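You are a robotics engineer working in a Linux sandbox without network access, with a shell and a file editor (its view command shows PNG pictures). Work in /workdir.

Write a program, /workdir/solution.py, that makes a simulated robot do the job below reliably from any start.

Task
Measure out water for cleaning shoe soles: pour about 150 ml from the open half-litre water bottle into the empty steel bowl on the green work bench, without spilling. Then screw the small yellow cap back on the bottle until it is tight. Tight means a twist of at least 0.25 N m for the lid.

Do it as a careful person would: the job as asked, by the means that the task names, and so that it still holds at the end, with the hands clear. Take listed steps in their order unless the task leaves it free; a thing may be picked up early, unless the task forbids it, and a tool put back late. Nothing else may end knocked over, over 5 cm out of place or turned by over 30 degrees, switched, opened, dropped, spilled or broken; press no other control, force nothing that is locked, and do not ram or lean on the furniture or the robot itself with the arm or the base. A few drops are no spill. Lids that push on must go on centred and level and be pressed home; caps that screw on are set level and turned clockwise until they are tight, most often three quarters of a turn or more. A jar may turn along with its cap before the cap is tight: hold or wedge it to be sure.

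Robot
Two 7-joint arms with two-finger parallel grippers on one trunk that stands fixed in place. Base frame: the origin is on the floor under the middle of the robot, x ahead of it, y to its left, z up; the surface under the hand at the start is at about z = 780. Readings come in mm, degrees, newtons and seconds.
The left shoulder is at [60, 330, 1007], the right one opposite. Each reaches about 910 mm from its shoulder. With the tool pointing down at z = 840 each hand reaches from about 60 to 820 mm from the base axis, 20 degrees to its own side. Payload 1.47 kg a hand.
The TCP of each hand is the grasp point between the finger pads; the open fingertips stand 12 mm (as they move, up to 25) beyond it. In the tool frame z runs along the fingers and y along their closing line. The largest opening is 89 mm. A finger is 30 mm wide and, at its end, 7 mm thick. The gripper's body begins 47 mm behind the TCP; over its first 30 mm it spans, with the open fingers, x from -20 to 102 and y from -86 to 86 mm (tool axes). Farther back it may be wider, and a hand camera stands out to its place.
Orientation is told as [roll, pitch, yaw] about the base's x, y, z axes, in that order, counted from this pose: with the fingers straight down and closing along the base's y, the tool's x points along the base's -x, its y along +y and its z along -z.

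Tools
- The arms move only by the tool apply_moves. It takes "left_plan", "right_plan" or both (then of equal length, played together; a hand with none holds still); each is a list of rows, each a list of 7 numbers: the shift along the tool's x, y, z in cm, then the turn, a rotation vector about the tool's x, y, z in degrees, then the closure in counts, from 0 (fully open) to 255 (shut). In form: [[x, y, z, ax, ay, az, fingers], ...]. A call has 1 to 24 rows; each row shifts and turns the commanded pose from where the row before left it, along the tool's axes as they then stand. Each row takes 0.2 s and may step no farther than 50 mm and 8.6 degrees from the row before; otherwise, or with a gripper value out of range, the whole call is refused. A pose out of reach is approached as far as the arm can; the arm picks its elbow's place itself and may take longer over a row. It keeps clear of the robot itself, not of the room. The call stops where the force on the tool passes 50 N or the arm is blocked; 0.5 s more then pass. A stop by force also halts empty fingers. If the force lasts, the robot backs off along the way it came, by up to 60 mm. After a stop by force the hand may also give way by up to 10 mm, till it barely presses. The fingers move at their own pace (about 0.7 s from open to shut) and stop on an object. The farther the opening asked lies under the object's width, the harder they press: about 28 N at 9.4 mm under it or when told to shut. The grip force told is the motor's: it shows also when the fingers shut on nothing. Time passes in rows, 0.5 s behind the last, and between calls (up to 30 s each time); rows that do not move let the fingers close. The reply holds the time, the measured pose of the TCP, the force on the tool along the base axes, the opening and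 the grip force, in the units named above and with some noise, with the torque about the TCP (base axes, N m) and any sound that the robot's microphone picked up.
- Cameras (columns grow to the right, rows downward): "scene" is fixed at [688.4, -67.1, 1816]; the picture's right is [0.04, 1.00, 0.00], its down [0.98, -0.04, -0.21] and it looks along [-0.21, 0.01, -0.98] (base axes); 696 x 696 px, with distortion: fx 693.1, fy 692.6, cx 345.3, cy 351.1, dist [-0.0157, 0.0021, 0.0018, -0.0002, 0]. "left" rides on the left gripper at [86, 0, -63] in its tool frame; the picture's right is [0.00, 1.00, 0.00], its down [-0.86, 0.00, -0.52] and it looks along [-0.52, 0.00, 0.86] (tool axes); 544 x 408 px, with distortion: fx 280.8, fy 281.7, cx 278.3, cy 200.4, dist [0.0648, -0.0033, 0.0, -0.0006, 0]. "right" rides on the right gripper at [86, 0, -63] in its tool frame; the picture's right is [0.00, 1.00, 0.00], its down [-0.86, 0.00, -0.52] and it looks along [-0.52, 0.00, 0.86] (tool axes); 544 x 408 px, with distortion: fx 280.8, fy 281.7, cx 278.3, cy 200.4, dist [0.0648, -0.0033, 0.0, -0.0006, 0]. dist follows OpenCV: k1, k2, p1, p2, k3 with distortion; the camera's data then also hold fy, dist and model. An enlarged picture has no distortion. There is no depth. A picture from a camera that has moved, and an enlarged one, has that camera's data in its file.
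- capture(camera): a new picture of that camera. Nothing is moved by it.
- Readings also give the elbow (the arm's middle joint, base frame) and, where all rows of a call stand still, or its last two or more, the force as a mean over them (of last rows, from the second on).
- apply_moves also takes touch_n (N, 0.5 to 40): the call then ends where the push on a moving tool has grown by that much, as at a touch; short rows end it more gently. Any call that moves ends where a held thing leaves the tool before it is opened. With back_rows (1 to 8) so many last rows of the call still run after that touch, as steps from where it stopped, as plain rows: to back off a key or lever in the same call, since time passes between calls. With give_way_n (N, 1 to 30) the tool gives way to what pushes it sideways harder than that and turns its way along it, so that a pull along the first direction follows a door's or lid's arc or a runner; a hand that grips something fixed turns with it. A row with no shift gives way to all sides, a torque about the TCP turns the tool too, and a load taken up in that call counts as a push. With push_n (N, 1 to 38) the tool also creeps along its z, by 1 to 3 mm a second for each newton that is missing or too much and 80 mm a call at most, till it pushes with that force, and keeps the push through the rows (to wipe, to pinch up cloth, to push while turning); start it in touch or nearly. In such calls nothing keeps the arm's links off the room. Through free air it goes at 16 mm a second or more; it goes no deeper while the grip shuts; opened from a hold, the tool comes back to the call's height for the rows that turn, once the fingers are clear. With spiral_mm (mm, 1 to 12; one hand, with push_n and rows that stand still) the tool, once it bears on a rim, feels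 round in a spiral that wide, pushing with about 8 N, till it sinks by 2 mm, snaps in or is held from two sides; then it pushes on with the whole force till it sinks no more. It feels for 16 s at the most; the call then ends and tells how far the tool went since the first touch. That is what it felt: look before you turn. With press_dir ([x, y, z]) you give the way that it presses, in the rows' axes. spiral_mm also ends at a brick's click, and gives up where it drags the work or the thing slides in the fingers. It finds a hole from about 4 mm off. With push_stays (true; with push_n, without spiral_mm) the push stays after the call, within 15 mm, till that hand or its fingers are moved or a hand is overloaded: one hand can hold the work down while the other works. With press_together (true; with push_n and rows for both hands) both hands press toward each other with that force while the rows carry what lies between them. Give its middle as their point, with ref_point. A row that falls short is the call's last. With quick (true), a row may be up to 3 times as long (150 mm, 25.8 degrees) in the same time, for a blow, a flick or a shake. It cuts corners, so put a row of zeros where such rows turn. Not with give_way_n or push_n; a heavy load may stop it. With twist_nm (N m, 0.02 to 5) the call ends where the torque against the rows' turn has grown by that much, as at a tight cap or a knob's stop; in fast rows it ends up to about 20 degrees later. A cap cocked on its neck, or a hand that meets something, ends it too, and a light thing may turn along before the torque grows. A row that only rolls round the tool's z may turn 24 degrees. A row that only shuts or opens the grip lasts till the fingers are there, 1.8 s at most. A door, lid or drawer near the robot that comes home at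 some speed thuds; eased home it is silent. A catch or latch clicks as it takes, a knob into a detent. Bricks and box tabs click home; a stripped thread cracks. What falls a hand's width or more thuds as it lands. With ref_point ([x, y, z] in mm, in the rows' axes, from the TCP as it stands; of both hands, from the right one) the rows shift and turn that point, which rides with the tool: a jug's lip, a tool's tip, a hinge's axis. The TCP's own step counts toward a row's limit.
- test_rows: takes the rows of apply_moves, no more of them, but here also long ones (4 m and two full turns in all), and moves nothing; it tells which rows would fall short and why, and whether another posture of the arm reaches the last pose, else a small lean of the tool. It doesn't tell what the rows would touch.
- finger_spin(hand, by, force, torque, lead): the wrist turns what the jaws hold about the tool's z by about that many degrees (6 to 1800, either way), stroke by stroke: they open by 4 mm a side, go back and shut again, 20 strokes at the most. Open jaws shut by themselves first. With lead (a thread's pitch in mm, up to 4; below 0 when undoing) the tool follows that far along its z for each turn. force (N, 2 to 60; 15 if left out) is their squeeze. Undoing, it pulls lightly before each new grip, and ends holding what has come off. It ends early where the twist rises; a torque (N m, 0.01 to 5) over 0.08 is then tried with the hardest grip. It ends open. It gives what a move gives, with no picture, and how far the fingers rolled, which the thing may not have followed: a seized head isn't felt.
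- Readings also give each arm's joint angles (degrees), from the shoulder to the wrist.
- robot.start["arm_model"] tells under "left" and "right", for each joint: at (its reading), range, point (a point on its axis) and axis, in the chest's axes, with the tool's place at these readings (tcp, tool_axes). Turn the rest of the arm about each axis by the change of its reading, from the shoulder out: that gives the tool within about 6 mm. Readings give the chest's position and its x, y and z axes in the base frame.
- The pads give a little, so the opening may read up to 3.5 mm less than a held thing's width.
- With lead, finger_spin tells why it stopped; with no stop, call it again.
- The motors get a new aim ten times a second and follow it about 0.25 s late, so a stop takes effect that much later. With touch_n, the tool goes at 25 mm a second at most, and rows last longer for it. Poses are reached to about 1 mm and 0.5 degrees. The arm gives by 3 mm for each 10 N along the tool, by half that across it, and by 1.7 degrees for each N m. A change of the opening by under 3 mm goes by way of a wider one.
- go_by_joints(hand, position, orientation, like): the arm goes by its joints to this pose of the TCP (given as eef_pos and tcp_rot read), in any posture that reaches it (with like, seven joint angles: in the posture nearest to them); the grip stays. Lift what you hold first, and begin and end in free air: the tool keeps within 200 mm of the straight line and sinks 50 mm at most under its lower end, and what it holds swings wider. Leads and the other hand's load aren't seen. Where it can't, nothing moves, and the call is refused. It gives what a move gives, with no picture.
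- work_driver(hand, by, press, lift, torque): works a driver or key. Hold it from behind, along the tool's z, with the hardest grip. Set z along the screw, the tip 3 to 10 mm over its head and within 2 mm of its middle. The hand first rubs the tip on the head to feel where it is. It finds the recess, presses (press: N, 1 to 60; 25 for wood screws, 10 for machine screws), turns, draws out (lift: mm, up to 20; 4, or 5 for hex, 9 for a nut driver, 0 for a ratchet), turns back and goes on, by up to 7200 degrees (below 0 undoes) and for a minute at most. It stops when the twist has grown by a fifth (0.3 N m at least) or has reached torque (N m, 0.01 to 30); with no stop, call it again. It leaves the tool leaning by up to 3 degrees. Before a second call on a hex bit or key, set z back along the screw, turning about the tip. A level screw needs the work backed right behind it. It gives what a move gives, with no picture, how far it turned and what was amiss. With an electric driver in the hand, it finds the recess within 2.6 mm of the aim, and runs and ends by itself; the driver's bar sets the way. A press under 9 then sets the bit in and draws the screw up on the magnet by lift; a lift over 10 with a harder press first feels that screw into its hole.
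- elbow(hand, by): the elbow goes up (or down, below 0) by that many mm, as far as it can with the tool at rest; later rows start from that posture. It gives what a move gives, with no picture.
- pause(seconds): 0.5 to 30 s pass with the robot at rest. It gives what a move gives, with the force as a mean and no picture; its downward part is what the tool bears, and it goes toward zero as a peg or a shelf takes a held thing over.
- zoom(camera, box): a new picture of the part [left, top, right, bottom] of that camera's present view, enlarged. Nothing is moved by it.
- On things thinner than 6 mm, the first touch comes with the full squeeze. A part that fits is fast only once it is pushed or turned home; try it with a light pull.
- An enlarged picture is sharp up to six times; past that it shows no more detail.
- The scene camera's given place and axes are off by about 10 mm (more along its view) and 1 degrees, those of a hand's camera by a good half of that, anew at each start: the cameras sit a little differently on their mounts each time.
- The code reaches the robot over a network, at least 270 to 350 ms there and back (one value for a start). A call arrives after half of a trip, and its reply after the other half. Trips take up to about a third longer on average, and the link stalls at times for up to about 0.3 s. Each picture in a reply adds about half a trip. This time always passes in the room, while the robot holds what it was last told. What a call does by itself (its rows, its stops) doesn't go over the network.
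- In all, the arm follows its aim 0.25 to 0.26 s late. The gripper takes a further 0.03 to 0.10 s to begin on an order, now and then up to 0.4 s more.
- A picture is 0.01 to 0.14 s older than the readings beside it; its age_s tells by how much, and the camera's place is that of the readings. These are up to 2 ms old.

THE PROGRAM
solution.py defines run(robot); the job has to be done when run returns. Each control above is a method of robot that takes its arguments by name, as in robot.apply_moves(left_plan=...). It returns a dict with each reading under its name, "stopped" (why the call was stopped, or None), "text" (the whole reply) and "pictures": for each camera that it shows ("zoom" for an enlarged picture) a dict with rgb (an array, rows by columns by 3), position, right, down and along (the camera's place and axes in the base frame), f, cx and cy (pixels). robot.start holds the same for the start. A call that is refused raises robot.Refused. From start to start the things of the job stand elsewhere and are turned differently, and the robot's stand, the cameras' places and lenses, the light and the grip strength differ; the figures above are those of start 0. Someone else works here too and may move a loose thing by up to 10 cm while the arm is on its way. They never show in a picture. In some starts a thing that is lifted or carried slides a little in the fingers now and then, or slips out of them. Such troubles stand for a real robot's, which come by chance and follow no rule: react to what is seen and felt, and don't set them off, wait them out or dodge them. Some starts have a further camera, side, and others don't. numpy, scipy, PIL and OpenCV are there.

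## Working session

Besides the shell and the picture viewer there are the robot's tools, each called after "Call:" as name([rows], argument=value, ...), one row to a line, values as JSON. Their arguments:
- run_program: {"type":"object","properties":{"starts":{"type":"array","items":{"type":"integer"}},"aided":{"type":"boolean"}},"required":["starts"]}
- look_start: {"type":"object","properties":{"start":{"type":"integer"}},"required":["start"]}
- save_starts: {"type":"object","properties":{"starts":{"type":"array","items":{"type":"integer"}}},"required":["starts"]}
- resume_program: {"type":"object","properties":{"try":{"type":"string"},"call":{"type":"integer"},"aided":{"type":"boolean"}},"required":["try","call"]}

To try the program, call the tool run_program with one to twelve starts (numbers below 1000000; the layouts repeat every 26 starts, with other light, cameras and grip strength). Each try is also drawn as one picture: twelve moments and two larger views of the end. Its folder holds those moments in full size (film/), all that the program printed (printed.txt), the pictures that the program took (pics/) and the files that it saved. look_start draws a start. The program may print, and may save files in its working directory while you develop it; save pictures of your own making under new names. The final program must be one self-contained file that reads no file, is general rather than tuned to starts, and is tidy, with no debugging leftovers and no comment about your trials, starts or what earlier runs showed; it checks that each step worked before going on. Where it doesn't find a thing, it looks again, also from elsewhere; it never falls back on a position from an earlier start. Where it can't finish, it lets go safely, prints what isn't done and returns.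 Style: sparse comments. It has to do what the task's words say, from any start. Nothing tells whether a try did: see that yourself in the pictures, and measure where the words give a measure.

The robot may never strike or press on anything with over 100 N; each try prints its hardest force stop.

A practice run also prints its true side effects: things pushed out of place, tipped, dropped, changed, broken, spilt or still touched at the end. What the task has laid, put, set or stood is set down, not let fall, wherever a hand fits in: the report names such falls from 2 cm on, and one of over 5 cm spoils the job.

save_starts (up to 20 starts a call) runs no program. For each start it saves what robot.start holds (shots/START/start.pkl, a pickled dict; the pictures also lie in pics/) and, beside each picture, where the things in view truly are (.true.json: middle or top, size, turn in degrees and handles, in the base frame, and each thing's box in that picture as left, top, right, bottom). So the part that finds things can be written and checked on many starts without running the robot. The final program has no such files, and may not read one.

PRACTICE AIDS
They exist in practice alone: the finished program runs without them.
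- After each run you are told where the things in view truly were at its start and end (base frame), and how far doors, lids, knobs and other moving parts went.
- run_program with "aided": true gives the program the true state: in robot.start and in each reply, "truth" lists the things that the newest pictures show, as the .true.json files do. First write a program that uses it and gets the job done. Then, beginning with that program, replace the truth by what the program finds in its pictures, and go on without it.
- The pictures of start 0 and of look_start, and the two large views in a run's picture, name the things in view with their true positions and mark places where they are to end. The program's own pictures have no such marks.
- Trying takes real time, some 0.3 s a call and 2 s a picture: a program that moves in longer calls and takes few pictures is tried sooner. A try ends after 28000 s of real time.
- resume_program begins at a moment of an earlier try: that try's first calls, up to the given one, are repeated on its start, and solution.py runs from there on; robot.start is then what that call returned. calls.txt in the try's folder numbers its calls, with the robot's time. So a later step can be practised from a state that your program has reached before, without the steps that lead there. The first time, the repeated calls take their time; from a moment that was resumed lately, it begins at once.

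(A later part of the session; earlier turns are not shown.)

```bash
cd /workdir && ls -la . dev runs | head -100 && cat dev/build.sh && cat dev/dbg.py
```

```text
.:
total 96
drwxr-xr-x  9 agent agent  4096 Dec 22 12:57 .
drwxr-xr-x 22 root  root   4096 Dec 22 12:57 ..
drwxr-xr-x  2 agent agent  4096 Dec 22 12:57 __pycache__
drwxr-xr-x  3 agent agent  4096 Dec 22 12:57 dev
drwxr-xr-x  2 agent agent  4096 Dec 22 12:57 pics
drwxr-xr-x 29 agent agent  4096 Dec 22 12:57 runs
drwxr-xr-x 42 agent agent  4096 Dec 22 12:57 shots
-rw-r--r--  1 agent agent 51261 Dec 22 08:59 solution.py
drwxr-xr-x  3 agent agent  4096 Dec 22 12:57 start0
drwxr-xr-x  2 agent agent  4096 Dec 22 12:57 view

dev:
total 120
drwxr-xr-x 3 agent agent  4096 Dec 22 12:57 .
drwxr-xr-x 9 agent agent  4096 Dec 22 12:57 ..
drwxr-xr-x 2 agent agent  4096 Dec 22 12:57 __pycache__
-rw-r--r-- 1 agent agent 30151 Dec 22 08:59 act.py
-rw-r--r-- 1 agent agent  1773 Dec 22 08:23 ba.py
-rw-r--r-- 1 agent agent  3650 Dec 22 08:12 base.py
-rwxr-xr-x 1 agent agent   546 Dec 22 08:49 build.sh
-rw-r--r-- 1 agent agent   425 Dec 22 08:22 data.py
-rw-r--r-- 1 agent agent  1914 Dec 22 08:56 dbg.py
-rw-r--r-- 1 agent agent  1456 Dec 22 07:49 geo.py
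-rw-r--r-- 1 agent agent  2450 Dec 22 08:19 kin.py
-rw-r--r-- 1 agent agent   469 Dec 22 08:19 layouts.py
-rw-r--r-- 1 agent agent  1852 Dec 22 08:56 load.py
-rw-r--r-- 1 agent agent 19161 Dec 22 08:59 see.py
-rw-r--r-- 1 agent agent   806 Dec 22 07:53 sheet.py
-rw-r--r-- 1 agent agent   927 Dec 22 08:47 t_find.py
-rw-r--r-- 1 agent agent  1005 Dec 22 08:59 t_held.py
-rw-r--r-- 1 agent agent  5126 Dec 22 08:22 vis.py

runs:
total 116
drwxr-xr-x 29 agent agent 4096 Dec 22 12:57 .
drwxr-xr-x  9 agent agent 4096 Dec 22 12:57 ..
drwxr-xr-x  2 agent agent 4096 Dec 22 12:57 003_start0
drwxr-xr-x  2 agent agent 4096 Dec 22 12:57 004_start8
drwxr-xr-x  2 agent agent 4096 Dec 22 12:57 005_start8
drwxr-xr-x  2 agent agent 4096 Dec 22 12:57 006_start8
drwxr-xr-x  2 agent agent 4096 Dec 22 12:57 007_start8
drwxr-xr-x  2 agent agent 4096 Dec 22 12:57 008_start0
drwxr-xr-x  2 agent agent 4096 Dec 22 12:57 008_start1
drwxr-xr-x  2 agent agent 4096 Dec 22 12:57 008_start17
drwxr-xr-x  2 agent agent 4096 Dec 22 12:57 008_start18
drwxr-xr-x  2 agent agent 4096 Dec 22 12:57 008_start2
drwxr-xr-x  2 agent agent 4096 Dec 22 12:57 008_start20
drwxr-xr-x  2 agent agent 4096 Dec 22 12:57 008_start21
drwxr-xr-x  2 agent agent 4096 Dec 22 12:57 008_start23
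drwxr-xr-x  2 agent agent 4096 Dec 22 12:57 008_start4
drwxr-xr-x  2 agent agent 4096 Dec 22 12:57 008_start5
drwxr-xr-x  2 agent agent 4096 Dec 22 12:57 008_start6
drwxr-xr-x  2 agent agent 4096 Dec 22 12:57 008_start7
drwxr-xr-x  2 agent agent 4096 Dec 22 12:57 009_start8
drwxr-xr-x  2 agent agent 4096 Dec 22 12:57 010_start0
drwxr-xr-x  2 agent agent 4096 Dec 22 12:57 010_start18
drwxr-xr-x  2 agent agent 4096 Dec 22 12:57 010_start8
drwxr-xr-x  2 agent agent 4096 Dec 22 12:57 011_start41
drwxr-xr-x  2 agent agent 4096 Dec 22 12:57 011_start42
drwxr-xr-x  2 agent agent 4096 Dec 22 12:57 011_start43
drwxr-xr-x  2 agent agent 4096 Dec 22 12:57 011_start44
drwxr-xr-x  2 agent agent 4096 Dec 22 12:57 011_start45
drwxr-xr-x  2 agent agent 4096 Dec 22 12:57 011_start46
#!/bin/bash
# build.sh final | build.sh dbg [python lines...]
cd /workdir
if [ "$1" = final ]; then
  cat dev/see.py dev/act.py | grep -v '# dbg$' | sed 's/^          self.pour()/        self.pour()/' | python3 -c "import sys,re; print(re.sub(r'\n{4,}','\n\n\n',sys.stdin.read()).rstrip())" > solution.py
else
  shift; cat dev/see.py dev/act.py dev/dbg.py > solution.py; echo "SKIP_POUR = False" >> solution.py
  for l in "$@"; do echo "$l" >> solution.py; done
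fi
python3 -m pyflakes solution.py 2>/dev/null || python3 -m py_compile solution.py


# ---- debugging harness (not in the final build)
import pickle, traceback
np.set_printoptions(precision=1, suppress=True, linewidth=200)
TRUTH, SHOTS, CLOCK = {}, [], [0]
def note(*a):
    a = [round(float(x), 2) if isinstance(x, (float, np.floating)) else x for x in a]
    with open("dbg.txt", "a") as f: print(f"{CLOCK[0]:.0f}", *a, DBG if DBG else "", file=f)
    DBG.clear()
def truth(name):
    t = TRUTH.get(name); return t and (t["centre"], t.get("foot_top_z"), t["yaw"], t["tilt"])
def err(xy, name):
    if xy is None or name not in TRUTH: return xy
    return xy[:2] - TRUTH[name]["centre"][:2]
def err3(p, name): return p - TRUTH[name]["centre"] if name in TRUTH else p
def extra(r): return {k[:30]: (v[:60] if isinstance(v, str) else v) for k, v in r.items() if not any(k.endswith(x) for x in ('eef_pos','tcp_rot','wrist_force','wrist_torque','opening','finger_force','angles','elbow','position','axes','truth','text','pictures','time_s','tilt')) and v is not None and 'allow' not in k and 'mean' not in k and not k.startswith('stopped ')}
def keep(hand, picture):
    import inspect
    tag = inspect.stack()[2].function
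    e = dict(tag=tag, cam=hand.name, pic=picture, truth=dict(TRUTH), mount=vars(hand.mount).copy(), opening=hand.opening, load=hand.load, width=hand.width, t=CLOCK[0], q=hand.reply[hand.name + "_joint angles"])
    with open("shots.pkl", "ab") as f: pickle.dump(e, f)
    return View(picture, hand.mount, hand.opening)
class Spy:
    def __init__(s, r): s.r = r; s.start = r.start; s.Refused = r.Refused; s.see(r.start)
    def see(s, r):
        for t in r.get("truth", []): TRUTH[t["name"]] = t
        CLOCK[0] = r.get("time_s", CLOCK[0]); return r
    def __getattr__(s, n): return lambda **k: s.see(getattr(s.r, n)(**k))
_run = run
def run(robot):
    try: _run(Spy(robot))
    except Exception:
        note(traceback.format_exc()); print(traceback.format_exc()[-400:])
```

```bash
cd /workdir && cat dev/see.py
```

```text
import cv2
import numpy as np
from scipy.spatial.transform import Rotation

# Lengths in mm, angles in degrees, forces in N; heights of things are counted from their foot.
BENCH = 780.0
BOTTLE_R, BOTTLE_H, LABEL, COLLAR = 32.6, 213.0, (62.7, 110.5), 199.0
BOWL_R, BOWL_H = 86.0, 66.0
CAP_R, CAP_H = 16.0, 13.0
CLUTTER_H = 40.0
BENCH_TINT = np.array([0.915, 1.0, 0.815])

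LENS_AT = np.array([86.3, 0.0, -63.1])
LENS_AXES = np.array([[0, 1, 0], [-0.8563, 0, -0.5165], [-0.5165, 0, 0.8563]]).T
UP = np.array([0.0, 0.0, 1.0])

CELL = 4.0
GRID = np.stack(np.meshgrid(np.arange(150, 1200, CELL), np.arange(-600, 800, CELL), indexing="ij"), -1)


def turn(vector):
    return Rotation.from_rotvec(vector, degrees=True).as_matrix()


def norm(v):
    return np.linalg.norm(v, axis=-1)


def ramp(x, low, high):
    return np.clip((x - low) / (high - low), 0, 1)


def at_height(xy, height):
    xy = np.asarray(xy, float)[..., :2]
    return np.concatenate([xy, np.full(xy.shape[:-1] + (1,), BENCH + height)], -1)


def circle(radius, angles):
    a = np.radians(angles)
    return radius * np.stack([np.cos(a), np.sin(a), 0 * a], -1)


def azimuth(v):
    return np.degrees(np.arctan2(v[..., 1], v[..., 0]))


def sample(image, uv):
    """Bilinear lookup; NaN outside the picture."""
    flat = np.asarray(uv, np.float32).reshape(-1, 2)
    padded = np.resize(flat, (len(flat) // 1000 + 1, 1000, 2))
    out = cv2.remap(image, padded, None, cv2.INTER_LINEAR, borderValue=(np.nan,) * 4)
    return out.reshape((-1,) + image.shape[2:])[:len(flat)].reshape(np.shape(uv)[:-1] + image.shape[2:])


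class Mount:
    """What a hand camera's own data leave out: its true seat on the hand and its colour cast."""

    def __init__(self):
        self.offset, self.shift, self.tilt, self.gain = np.zeros(3), np.zeros(3), np.zeros(3), np.ones(3)


class View:
    """A hand camera's picture with its geometry."""

    def __init__(self, picture, mount, opening):
        self.picture, self.opening = picture, opening
        u, _, vt = np.linalg.svd(np.array([picture["right"], picture["down"], picture["along"]], float).T)
        self.tool = u @ vt @ LENS_AXES.T
        self.tcp = np.array(picture["position"]) - self.tool @ LENS_AT - mount.offset
        self.eye = self.tcp + self.tool @ (LENS_AT + LENS_AXES @ mount.shift)
        self.axes = u @ vt @ turn(mount.tilt)
        self.focal = np.array([picture["f"], picture.get("fy", picture["f"])])
        self.centre = np.array([picture["cx"], picture["cy"]])
        self.dist = picture.get("dist", np.zeros(5))
        self.rgb = (picture["rgb"] * mount.gain).astype(np.float32)
        self.clear = self.clear_of_fingers()
        on_bench = self.rgb[..., 1][self.bench_tinted()]
        if len(on_bench) > 5000:
            self.rgb *= np.clip(92 / np.median(on_bench), 0.7, 1.3)

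    def lens(self, q):
        xy = np.clip(q[..., :2] / np.maximum(q[..., 2:], 1e-3), -9, 9)
        r2 = np.minimum((xy ** 2).sum(-1, keepdims=True), 3)
        k1, k2, p1, p2, k3 = self.dist
        gain = 1 + r2 * (k1 + r2 * (k2 + r2 * k3)) + 2 * (p2 * xy[..., :1] + p1 * xy[..., 1:])
        return (xy * gain + r2 * [p2, p1]) * self.focal + self.centre

    def project(self, points):
        return self.lens((points - self.eye) @ self.axes)

    def clear_of_fingers(self):
        hidden = np.zeros(self.rgb.shape[:2], np.uint8)
        tip = 15 + 13 * ramp(self.opening, 89, 50)
        for side in (-1, 1):
            corners = [[x, side * (self.opening / 2 + y), z] for x in (-17, 17)
                       for y, z in ((-2, tip), (11, tip), (-2, -50), (40, -50))]
            uv = self.project(self.tcp + np.array(corners) @ self.tool.T)
            cv2.fillConvexPoly(hidden, cv2.convexHull(np.clip(uv, -9000, 9000).astype(np.int32)), 1)
        return np.where(hidden, np.nan, 1).astype(np.float32)

    def hide(self, a, b, radius):
        """Leaves out whatever a round bar from a to b covers."""
        for point in np.linspace(a, b, 16):
            if (point - self.eye) @ self.axes[:, 2] > radius:
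                ray = point - self.eye
                across = np.linalg.svd(ray[None])[2][1:]
                uv = self.project(point + circle(radius, np.arange(0, 360, 30))[:, :2] @ across)
                cv2.fillConvexPoly(self.clear, np.clip(uv, -9000, 9000).astype(np.int32), np.nan)

    def chroma(self):
        r, g, b = np.moveaxis(np.log(cv2.GaussianBlur(self.rgb, (0, 0), 0.7) + 10), -1, 0)
        return r - g, g - b, g

    def yellow(self):
        warm, lack_blue, _ = self.chroma()
        return ramp(lack_blue, 0.35, 0.8) * ramp(warm, -0.15, 0) * ramp(warm, 0.42, 0.27)

    def green(self):
        warm, lack_blue, _ = self.chroma()
        return ramp(warm, -0.25, -0.45) * ramp(lack_blue, 0.15, 0.35)

    def pale(self):
        warm, lack_blue, light = self.chroma()
        return ramp(light, 4.7, 4.95) * ramp(lack_blue, 0.2, 0.1) * ramp(abs(warm), 0.2, 0.1)

    def bench_tinted(self):
        warm, lack_blue, light = self.chroma()
        return (warm < -0.02) & (warm > -0.35) & (lack_blue > 0.1) & (lack_blue < 0.5) & (light < 5.0)

    def stain_tinted(self):
        warm, lack_blue, light = self.chroma()
        return (abs(warm - 0.15) < 0.25) & (lack_blue > 0.12) & (abs(light - 4.55) < 0.27)

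    def plan(self, image, height):
        """The image laid on the level plane at this height over the bench."""
        return sample(image.astype(np.float32) * self.clear, self.project(at_height(GRID, height)))


def normals(uv, inside):
    t = np.gradient(uv, axis=0)
    n = np.stack([t[:, 1], -t[:, 0]], -1)
    n /= norm(n)[:, None] + 1e-9
    return n * np.sign(((uv - inside) * n).sum(-1, keepdims=True))


def curves(project, parts):
    """Pixels and outward normals of curves, each given with a point on its inner side."""
    uv = [project(points) for points, _ in parts]
    return np.concatenate(uv), np.concatenate([normals(u, project(p[1])) for u, p in zip(uv, parts)])


def step_across(image, blur):
    """Gives a function for how much the image rises along normals."""
    image = cv2.GaussianBlur(image.astype(np.float32), (0, 0), blur).reshape(image.shape)
    return lambda uv, n: sample(image, uv + blur * n) - sample(image, uv - blur * n)


def fit_outline(outline, edges, start, spread, reaches, floor):
    """Moves outline(x) -> (pixels, normals) onto edges; returns x and the share of the seen outline found."""
    start, spread = np.array(start, float), np.array(spread, float)
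    x = start.copy()
    for reach in reaches:
        uv, n = outline(x)
        t = np.arange(-reach - 1, reach + 1.01, 0.5)
        strength = edges(uv[:, None] + t[:, None] * n[:, None], n[:, None])
        seen = np.isfinite(strength).all(1)
        strength = np.nan_to_num(strength)
        best = (strength * np.exp(-0.5 * (t / (1.5 * reach)) ** 2))[:, 1:-1].argmax(1) + 1
        a, b, c = (strength[np.arange(len(uv)), best + i] for i in (-1, 0, 1))
        gap = t[best] + 0.25 * np.clip((a - c) / np.minimum(a - 2 * b + c, -1e-9), -1, 1)
        trust = (seen & (b > floor)) * np.minimum(b / (3 * floor), 1)
        slope = np.stack([((outline(x + d)[0] - uv) * n).sum(1) / 0.1 for d in 0.1 * np.eye(len(x))], 1)
        step = np.zeros(len(x))
        for scale in (reach, reach / 2, reach / 4, reach / 4):
            weighted = slope.T * trust / (1 + ((gap - slope @ step) / max(scale, 0.4)) ** 2) ** 2
            step = np.linalg.solve(weighted @ slope + np.diag(spread ** -2), weighted @ gap + (start - x) / spread ** 2)
        x = x + step
    found = (trust > 0) & (abs(gap - slope @ step) < 0.6 * reach)
    return x, found.sum() / max(seen.sum(), 0.4 * len(seen))


def calibrate(pictures, places, opening):
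    """The camera's mount, from where it shows the open, empty fingers and how it shows the bench."""
    mount = Mount()
    views = [View(picture, mount, opening) for picture in pictures]
    parts = []
    for side in (-1, 1):
        for a, b, n in (([-14.9, 0.7, 8], [-14.9, 0.7, -24], 14), ([-11, 0.7, 11.3], [11, 0.7, 11.3], 8),
                        ([13.7, 2.7, 12.3], [13.7, 6.2, 12.3], 5), ([13.7, 9.3, 9], [13.7, 9.3, -1], 6),
                        ([13.7, 10.2, -9], [13.7, 10.2, -22], 8)):
            edge = (np.r_[np.linspace(a, b, n), [[0, 3.7, -5]]] + [0, opening / 2, 0]) * [1, side, 1]
            edge = (edge - LENS_AT) @ LENS_AXES
            parts.append((edge[:-1], edge[-1]))
    light = np.dstack([np.log(view.rgb.mean(2) + 12) for view in views[:4]])

    def outline(x):
        return curves(lambda q: views[0].lens((q - x[:3]) @ turn(x[3:])), parts)

    def edges(blur):
        rise = step_across(light, blur)
        return lambda uv, n: np.tanh(rise(uv, n) / 0.5).mean(-1)

    steps = np.arange(-18, 18.1, 1.5)
    shifts = np.stack(np.meshgrid(steps, steps, steps), -1).reshape(-1, 3)
    shifted = views[0].lens(np.concatenate([part[0] for part in parts]) - shifts[:, None])
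    score = np.nan_to_num(edges(2.5)(shifted, outline(np.zeros(6))[1]), nan=0.1).mean(1)
    x, share = fit_outline(outline, edges(1.0), np.r_[shifts[score.argmax()], 0, 0, 0],
                           (5, 5, 5, 0.1, 0.1, 0.15), (6, 4, 3, 2, 2), 0.05)
    mount.shift, mount.tilt = x[:3], x[3:]
    mount.offset = np.median([view.tcp - place for view, place in zip(views, places)], 0)

    colours = np.concatenate([sample(v.rgb, v.project(at_height(GRID[::3, ::3], 0))).reshape(-1, 3) for v in views])
    tint = colours / (colours[:, 1:2] + 1)
    greenish = (tint[:, 0] < 1.03) & (tint[:, 2] < 0.9) & (tint[:, 2] > 0.6) & (colours[:, 1] < 150)
    if greenish.any():
        mount.gain = BENCH_TINT * 92 / np.median(colours[greenish], 0)
    return mount, share


def ring_mean(plan, inner, outer):
    """Mean of a plan between two radii round each cell; NaN where most of that is unseen."""
    steps = np.arange(-(outer // CELL), outer // CELL + 1) * CELL
    radius = np.hypot(*np.meshgrid(steps, steps))
    kernel = ((radius >= inner) & (radius <= outer)).astype(np.float32)
    total, count = (cv2.filter2D(a.astype(np.float32), -1, kernel / kernel.sum(), borderType=cv2.BORDER_CONSTANT)
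                    for a in (np.nan_to_num(plan), np.isfinite(plan)))
    return np.where(count > 0.3, total / np.maximum(count, 0.1), np.nan)


def mean_seen(plans):
    count = np.isfinite(plans).sum(0)
    return np.where(count > 0, np.nansum(plans, 0) / np.maximum(count, 1), np.nan)


def peaks(score, floor, near=None, count=3):
    score = np.nan_to_num(score)
    if near is not None:
        score = score * (norm(GRID - near[:2]) < 160)
    for _ in range(count):
        cell = np.unravel_index(score.argmax(), score.shape)
        if score[cell] < floor:
            return
        yield GRID[cell].copy()
        score = score * (norm(GRID - GRID[cell]) > 40)


def fit_model(view, model, edges, foot, axis, shifts, tilts, spread, size):
    """Tries the model at these shifts and tilts (about the fingers' closing line), then fits its outline.

    size is the finest detail, in mm, that the model has right. Gives foot, axis and the share of the outline found.
    """
    blur = max(1.0, size * view.focal[0] / norm(foot - view.eye))
    hinge, rough = view.tool[:, 1], edges(view, 1.5 * blur)
    pivot = view.tcp if len(tilts) > 1 else foot

    def placed(x):
        tilt = turn(hinge * x[3])
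        return pivot + tilt @ (foot - pivot) + x[:3], tilt @ axis

    best = -np.inf, None
    for tilt in tilts:
        parts = model(view, *placed(np.array([0, 0, 0, tilt])))
        uv = view.project(np.concatenate([part[0] for part in parts]) + shifts[:, None])
        score = np.tanh(4 * np.nan_to_num(rough(uv, curves(view.project, parts)[1]))).mean(1)
        if score.max() > best[0]:
            best = score.max(), np.r_[shifts[score.argmax()], tilt]
    x, share = fit_outline(lambda x: curves(view.project, model(view, *placed(x))), edges(view, blur),
                           best[1], spread, blur * np.array([4, 3, 2.5]), 0.06)
    DBG.append(round(float(share), 2))  # dbg
    return *placed(x), share


def patch(u, v, reach, step):
    steps = np.arange(-reach, reach + step / 2, step)
    return (steps[:, None, None] * u + steps[:, None] * v).reshape(-1, 3)


def locate(views, model, edges, guess, reach=36, enough=0.7):
    """Where an upright thing stands, near a guess: the mean over the views that show it, or None."""
    foot, places, weights = at_height(guess, 0), [], []
    for view in views:
        if np.isfinite(sample(view.clear, curves(view.project, model(view, foot, UP))[0])).mean() > 0.3:
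            place, _, share = fit_model(view, model, edges, foot, UP, patch(*np.eye(3)[:2], reach, reach / 24), [0],
                                        (10, 10, 0.2, 0.01), 0.5 if model is bottle_curves else 0.25)
            if share > enough:
                places.append(place[:2])
                weights.append(norm(place - view.eye) ** -2)
    return np.average(places, 0, weights) if places else None


def any_edges(view, blur):
    rise = step_across(view.rgb * view.clear[..., None] / 200, blur)
    return lambda uv, n: norm(rise(uv, n))


def label_edges(view, blur):
    """Any edge at the flanks of a bottle upright in the picture, but only a green one across it."""
    flank, across = any_edges(view, blur), step_across(0.6 * view.chroma()[0], blur)
    return lambda uv, n: np.where(abs(n[..., 0]) > 0.9, flank(uv, n), across(uv, n))


def pale_edges(view, blur):
    return step_across(-view.rgb[..., 2] * view.clear / 150, blur)


def yellow_edges(view, blur):
    red, green, blue = np.moveaxis(view.rgb, -1, 0)
    return step_across((blue - (red + green) / 2) / (green + 60) * view.clear, blur)


def facing(view, point, axis):
    """Axes at a point of a round thing: toward the camera, across, and along its own axis."""
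    toward = view.eye - point - axis * ((view.eye - point) @ axis)
    toward /= norm(toward)
    return np.array([toward, np.cross(axis, toward), axis])


def bowl_curves(view, foot, axis):
    middle = foot + BOWL_H * axis
    return [(middle + circle(BOWL_R, np.arange(0, 360, 6)) @ facing(view, foot, axis), middle)]


def bottle_curves(view, foot, axis, squeeze=1.0):
    """The bottle's two flanks, the ends of its label and the near side of its foot."""
    frame = facing(view, foot, axis)
    half = np.degrees(np.arccos(BOTTLE_R / max((view.eye - foot) @ frame[0], 40)))
    front = np.linspace(-55, 55, 14)
    parts = [(circle(BOTTLE_R, front) + height * UP, circle(BOTTLE_R, 0) + 85 * UP) for height in LABEL]
    parts.append((circle(BOTTLE_R - 2.7, front) + 2 * UP, circle(BOTTLE_R, 0) + 30 * UP))
    ribs = np.array([9, 12, 15, 18, 27.5, 29.5, 38.5, 40.5, 49.5, 51.5])
    for side in (-half, half):
        for radius, heights in ((BOTTLE_R - 0.6, ribs), (BOTTLE_R, np.linspace(LABEL[0] + 2, LABEL[1] - 2, 12))):
            parts.append((circle(radius, side) + heights[:, None] * UP, 60 * UP))
    frame[1] *= squeeze
    return [(foot + points @ frame, foot + inside @ frame) for points, inside in parts]


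def gripped_bottle_curves(view, foot, axis):
    return bottle_curves(view, foot, axis, (view.opening + 1) / (2 * BOTTLE_R))


def cap_curves(view, foot, axis):
    """The near arc of the cap's lower end and the far arc of its rounded upper end."""
    frame = facing(view, foot, axis)
    arc = np.linspace(-80, 80, 22)
    parts = circle(CAP_R - 0.5, arc), circle(CAP_R - 1.35, arc + 180) + (CAP_H - 0.3) * UP
    return [(foot + points @ frame, foot + axis * CAP_H / 2) for points in parts]


def collar_curves(view, foot, axis):
    """Both edges of the near half of the yellow collar on the bottle's neck."""
    frame = facing(view, foot, axis)
    outer, inner = np.linspace(-95, 95, 30), np.linspace(-60, 60, 14)
    return [(foot + (circle(15.5, outer) + (COLLAR - 1) * UP) @ frame, foot + COLLAR * axis),
            (foot + (circle(14.3, inner) + (COLLAR + 3) * UP) @ frame, foot + COLLAR * axis + 90 * frame[0])]


def first_found(places):
    return next((place for place in places if place is not None), None)


def find_bowl(views, near=None):
    plan = mean_seen([view.plan(view.pale(), BOWL_H) for view in views])
    score = ring_mean(plan, 0, BOWL_R - 6) - ring_mean(plan, BOWL_R + 6, BOWL_R + 26)
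    return first_found(locate(views, bowl_curves, pale_edges, xy) for xy in peaks(score, 0.3, near))


def find_bottle(views, near=None):
    body = [np.maximum(view.pale(), view.green()) for view in views]
    inside = mean_seen([view.plan(image, height) for view, image in zip(views, body) for height in (10, 40, 70, 100)])
    around = np.fmin.reduce([view.plan(image, 0) for view, image in zip(views, body)])
    collar = mean_seen([view.plan(cv2.dilate(view.yellow(), np.ones((7, 7))), COLLAR) for view in views])
    score = ring_mean(inside, 0, BOTTLE_R - 5) - ring_mean(around, BOTTLE_R + 6, BOTTLE_R + 20)
    score *= 0.6 + 0.4 * np.nan_to_num(collar, nan=0.5)
    return first_found(locate(views, bottle_curves, any_edges, xy) for xy in peaks(score, 0.3, near))


def find_cap(views, near=None):
    scores = []
    for view in views:
        plan, bench = view.plan(view.yellow(), CAP_H / 2), view.plan(view.bench_tinted(), 0)
        score = ring_mean(plan, 0, CAP_R - 3) - 1.5 * ring_mean(plan, CAP_R + 10, CAP_R + 22)
        scores.append(score * ramp(ring_mean(bench, CAP_R + 10, CAP_R + 50), 0.2, 0.5))
    return first_found(locate(views, cap_curves, yellow_edges, xy, 12)
                       for xy in peaks(np.fmax.reduce(scores), 0.4, near))


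def grown(plan, radius):
    size = 2 * round(radius / CELL) + 1
    return cv2.dilate(plan.astype(np.uint8), cv2.getStructuringElement(cv2.MORPH_ELLIPSE, (size, size)))


def look_up(plan, xy):
    cell = np.clip(np.rint((np.asarray(xy)[..., :2] - GRID[0, 0]) / CELL).astype(int), 0, np.array(plan.shape) - 1)
    return plan[cell[..., 0], cell[..., 1]]


class Bench:
    """Where the bench top is, and where on it other things stand."""

    def __init__(self):
        self.green = np.zeros(GRID.shape[:2], bool)
        self.clutter = np.ones(GRID.shape[:2], bool)
        self.margin = np.zeros(GRID.shape[:2])

    def update(self, views, known):
        green = np.fmax.reduce([view.plan(view.bench_tinted(), 0) for view in views])
        stain = np.fmin.reduce([view.plan(view.stain_tinted(), 0) for view in views])
        self.green |= cv2.medianBlur((green > 0.5).astype(np.uint8), 5) > 0
        _, labels, stats, _ = cv2.connectedComponentsWithStats(self.green.astype(np.uint8))
        if len(stats) > 1:
            cells = cv2.findNonZero((labels == 1 + stats[1:, cv2.CC_STAT_AREA].argmax()).astype(np.uint8))
            top = cv2.fillConvexPoly(np.zeros(labels.shape, np.uint8), cv2.convexHull(cells), 1)
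            self.margin = CELL * cv2.distanceTransform(top, cv2.DIST_L2, 5)
        self.clutter = np.where(np.isfinite(green), (green < 0.5) & (stain < 0.5), self.clutter)
        for place, radius in known:
            self.clutter &= norm(GRID - place) > radius
        self.clutter = cv2.medianBlur((self.clutter & (self.margin > 16)).astype(np.uint8), 3) > 0


DBG = []  # dbg
```

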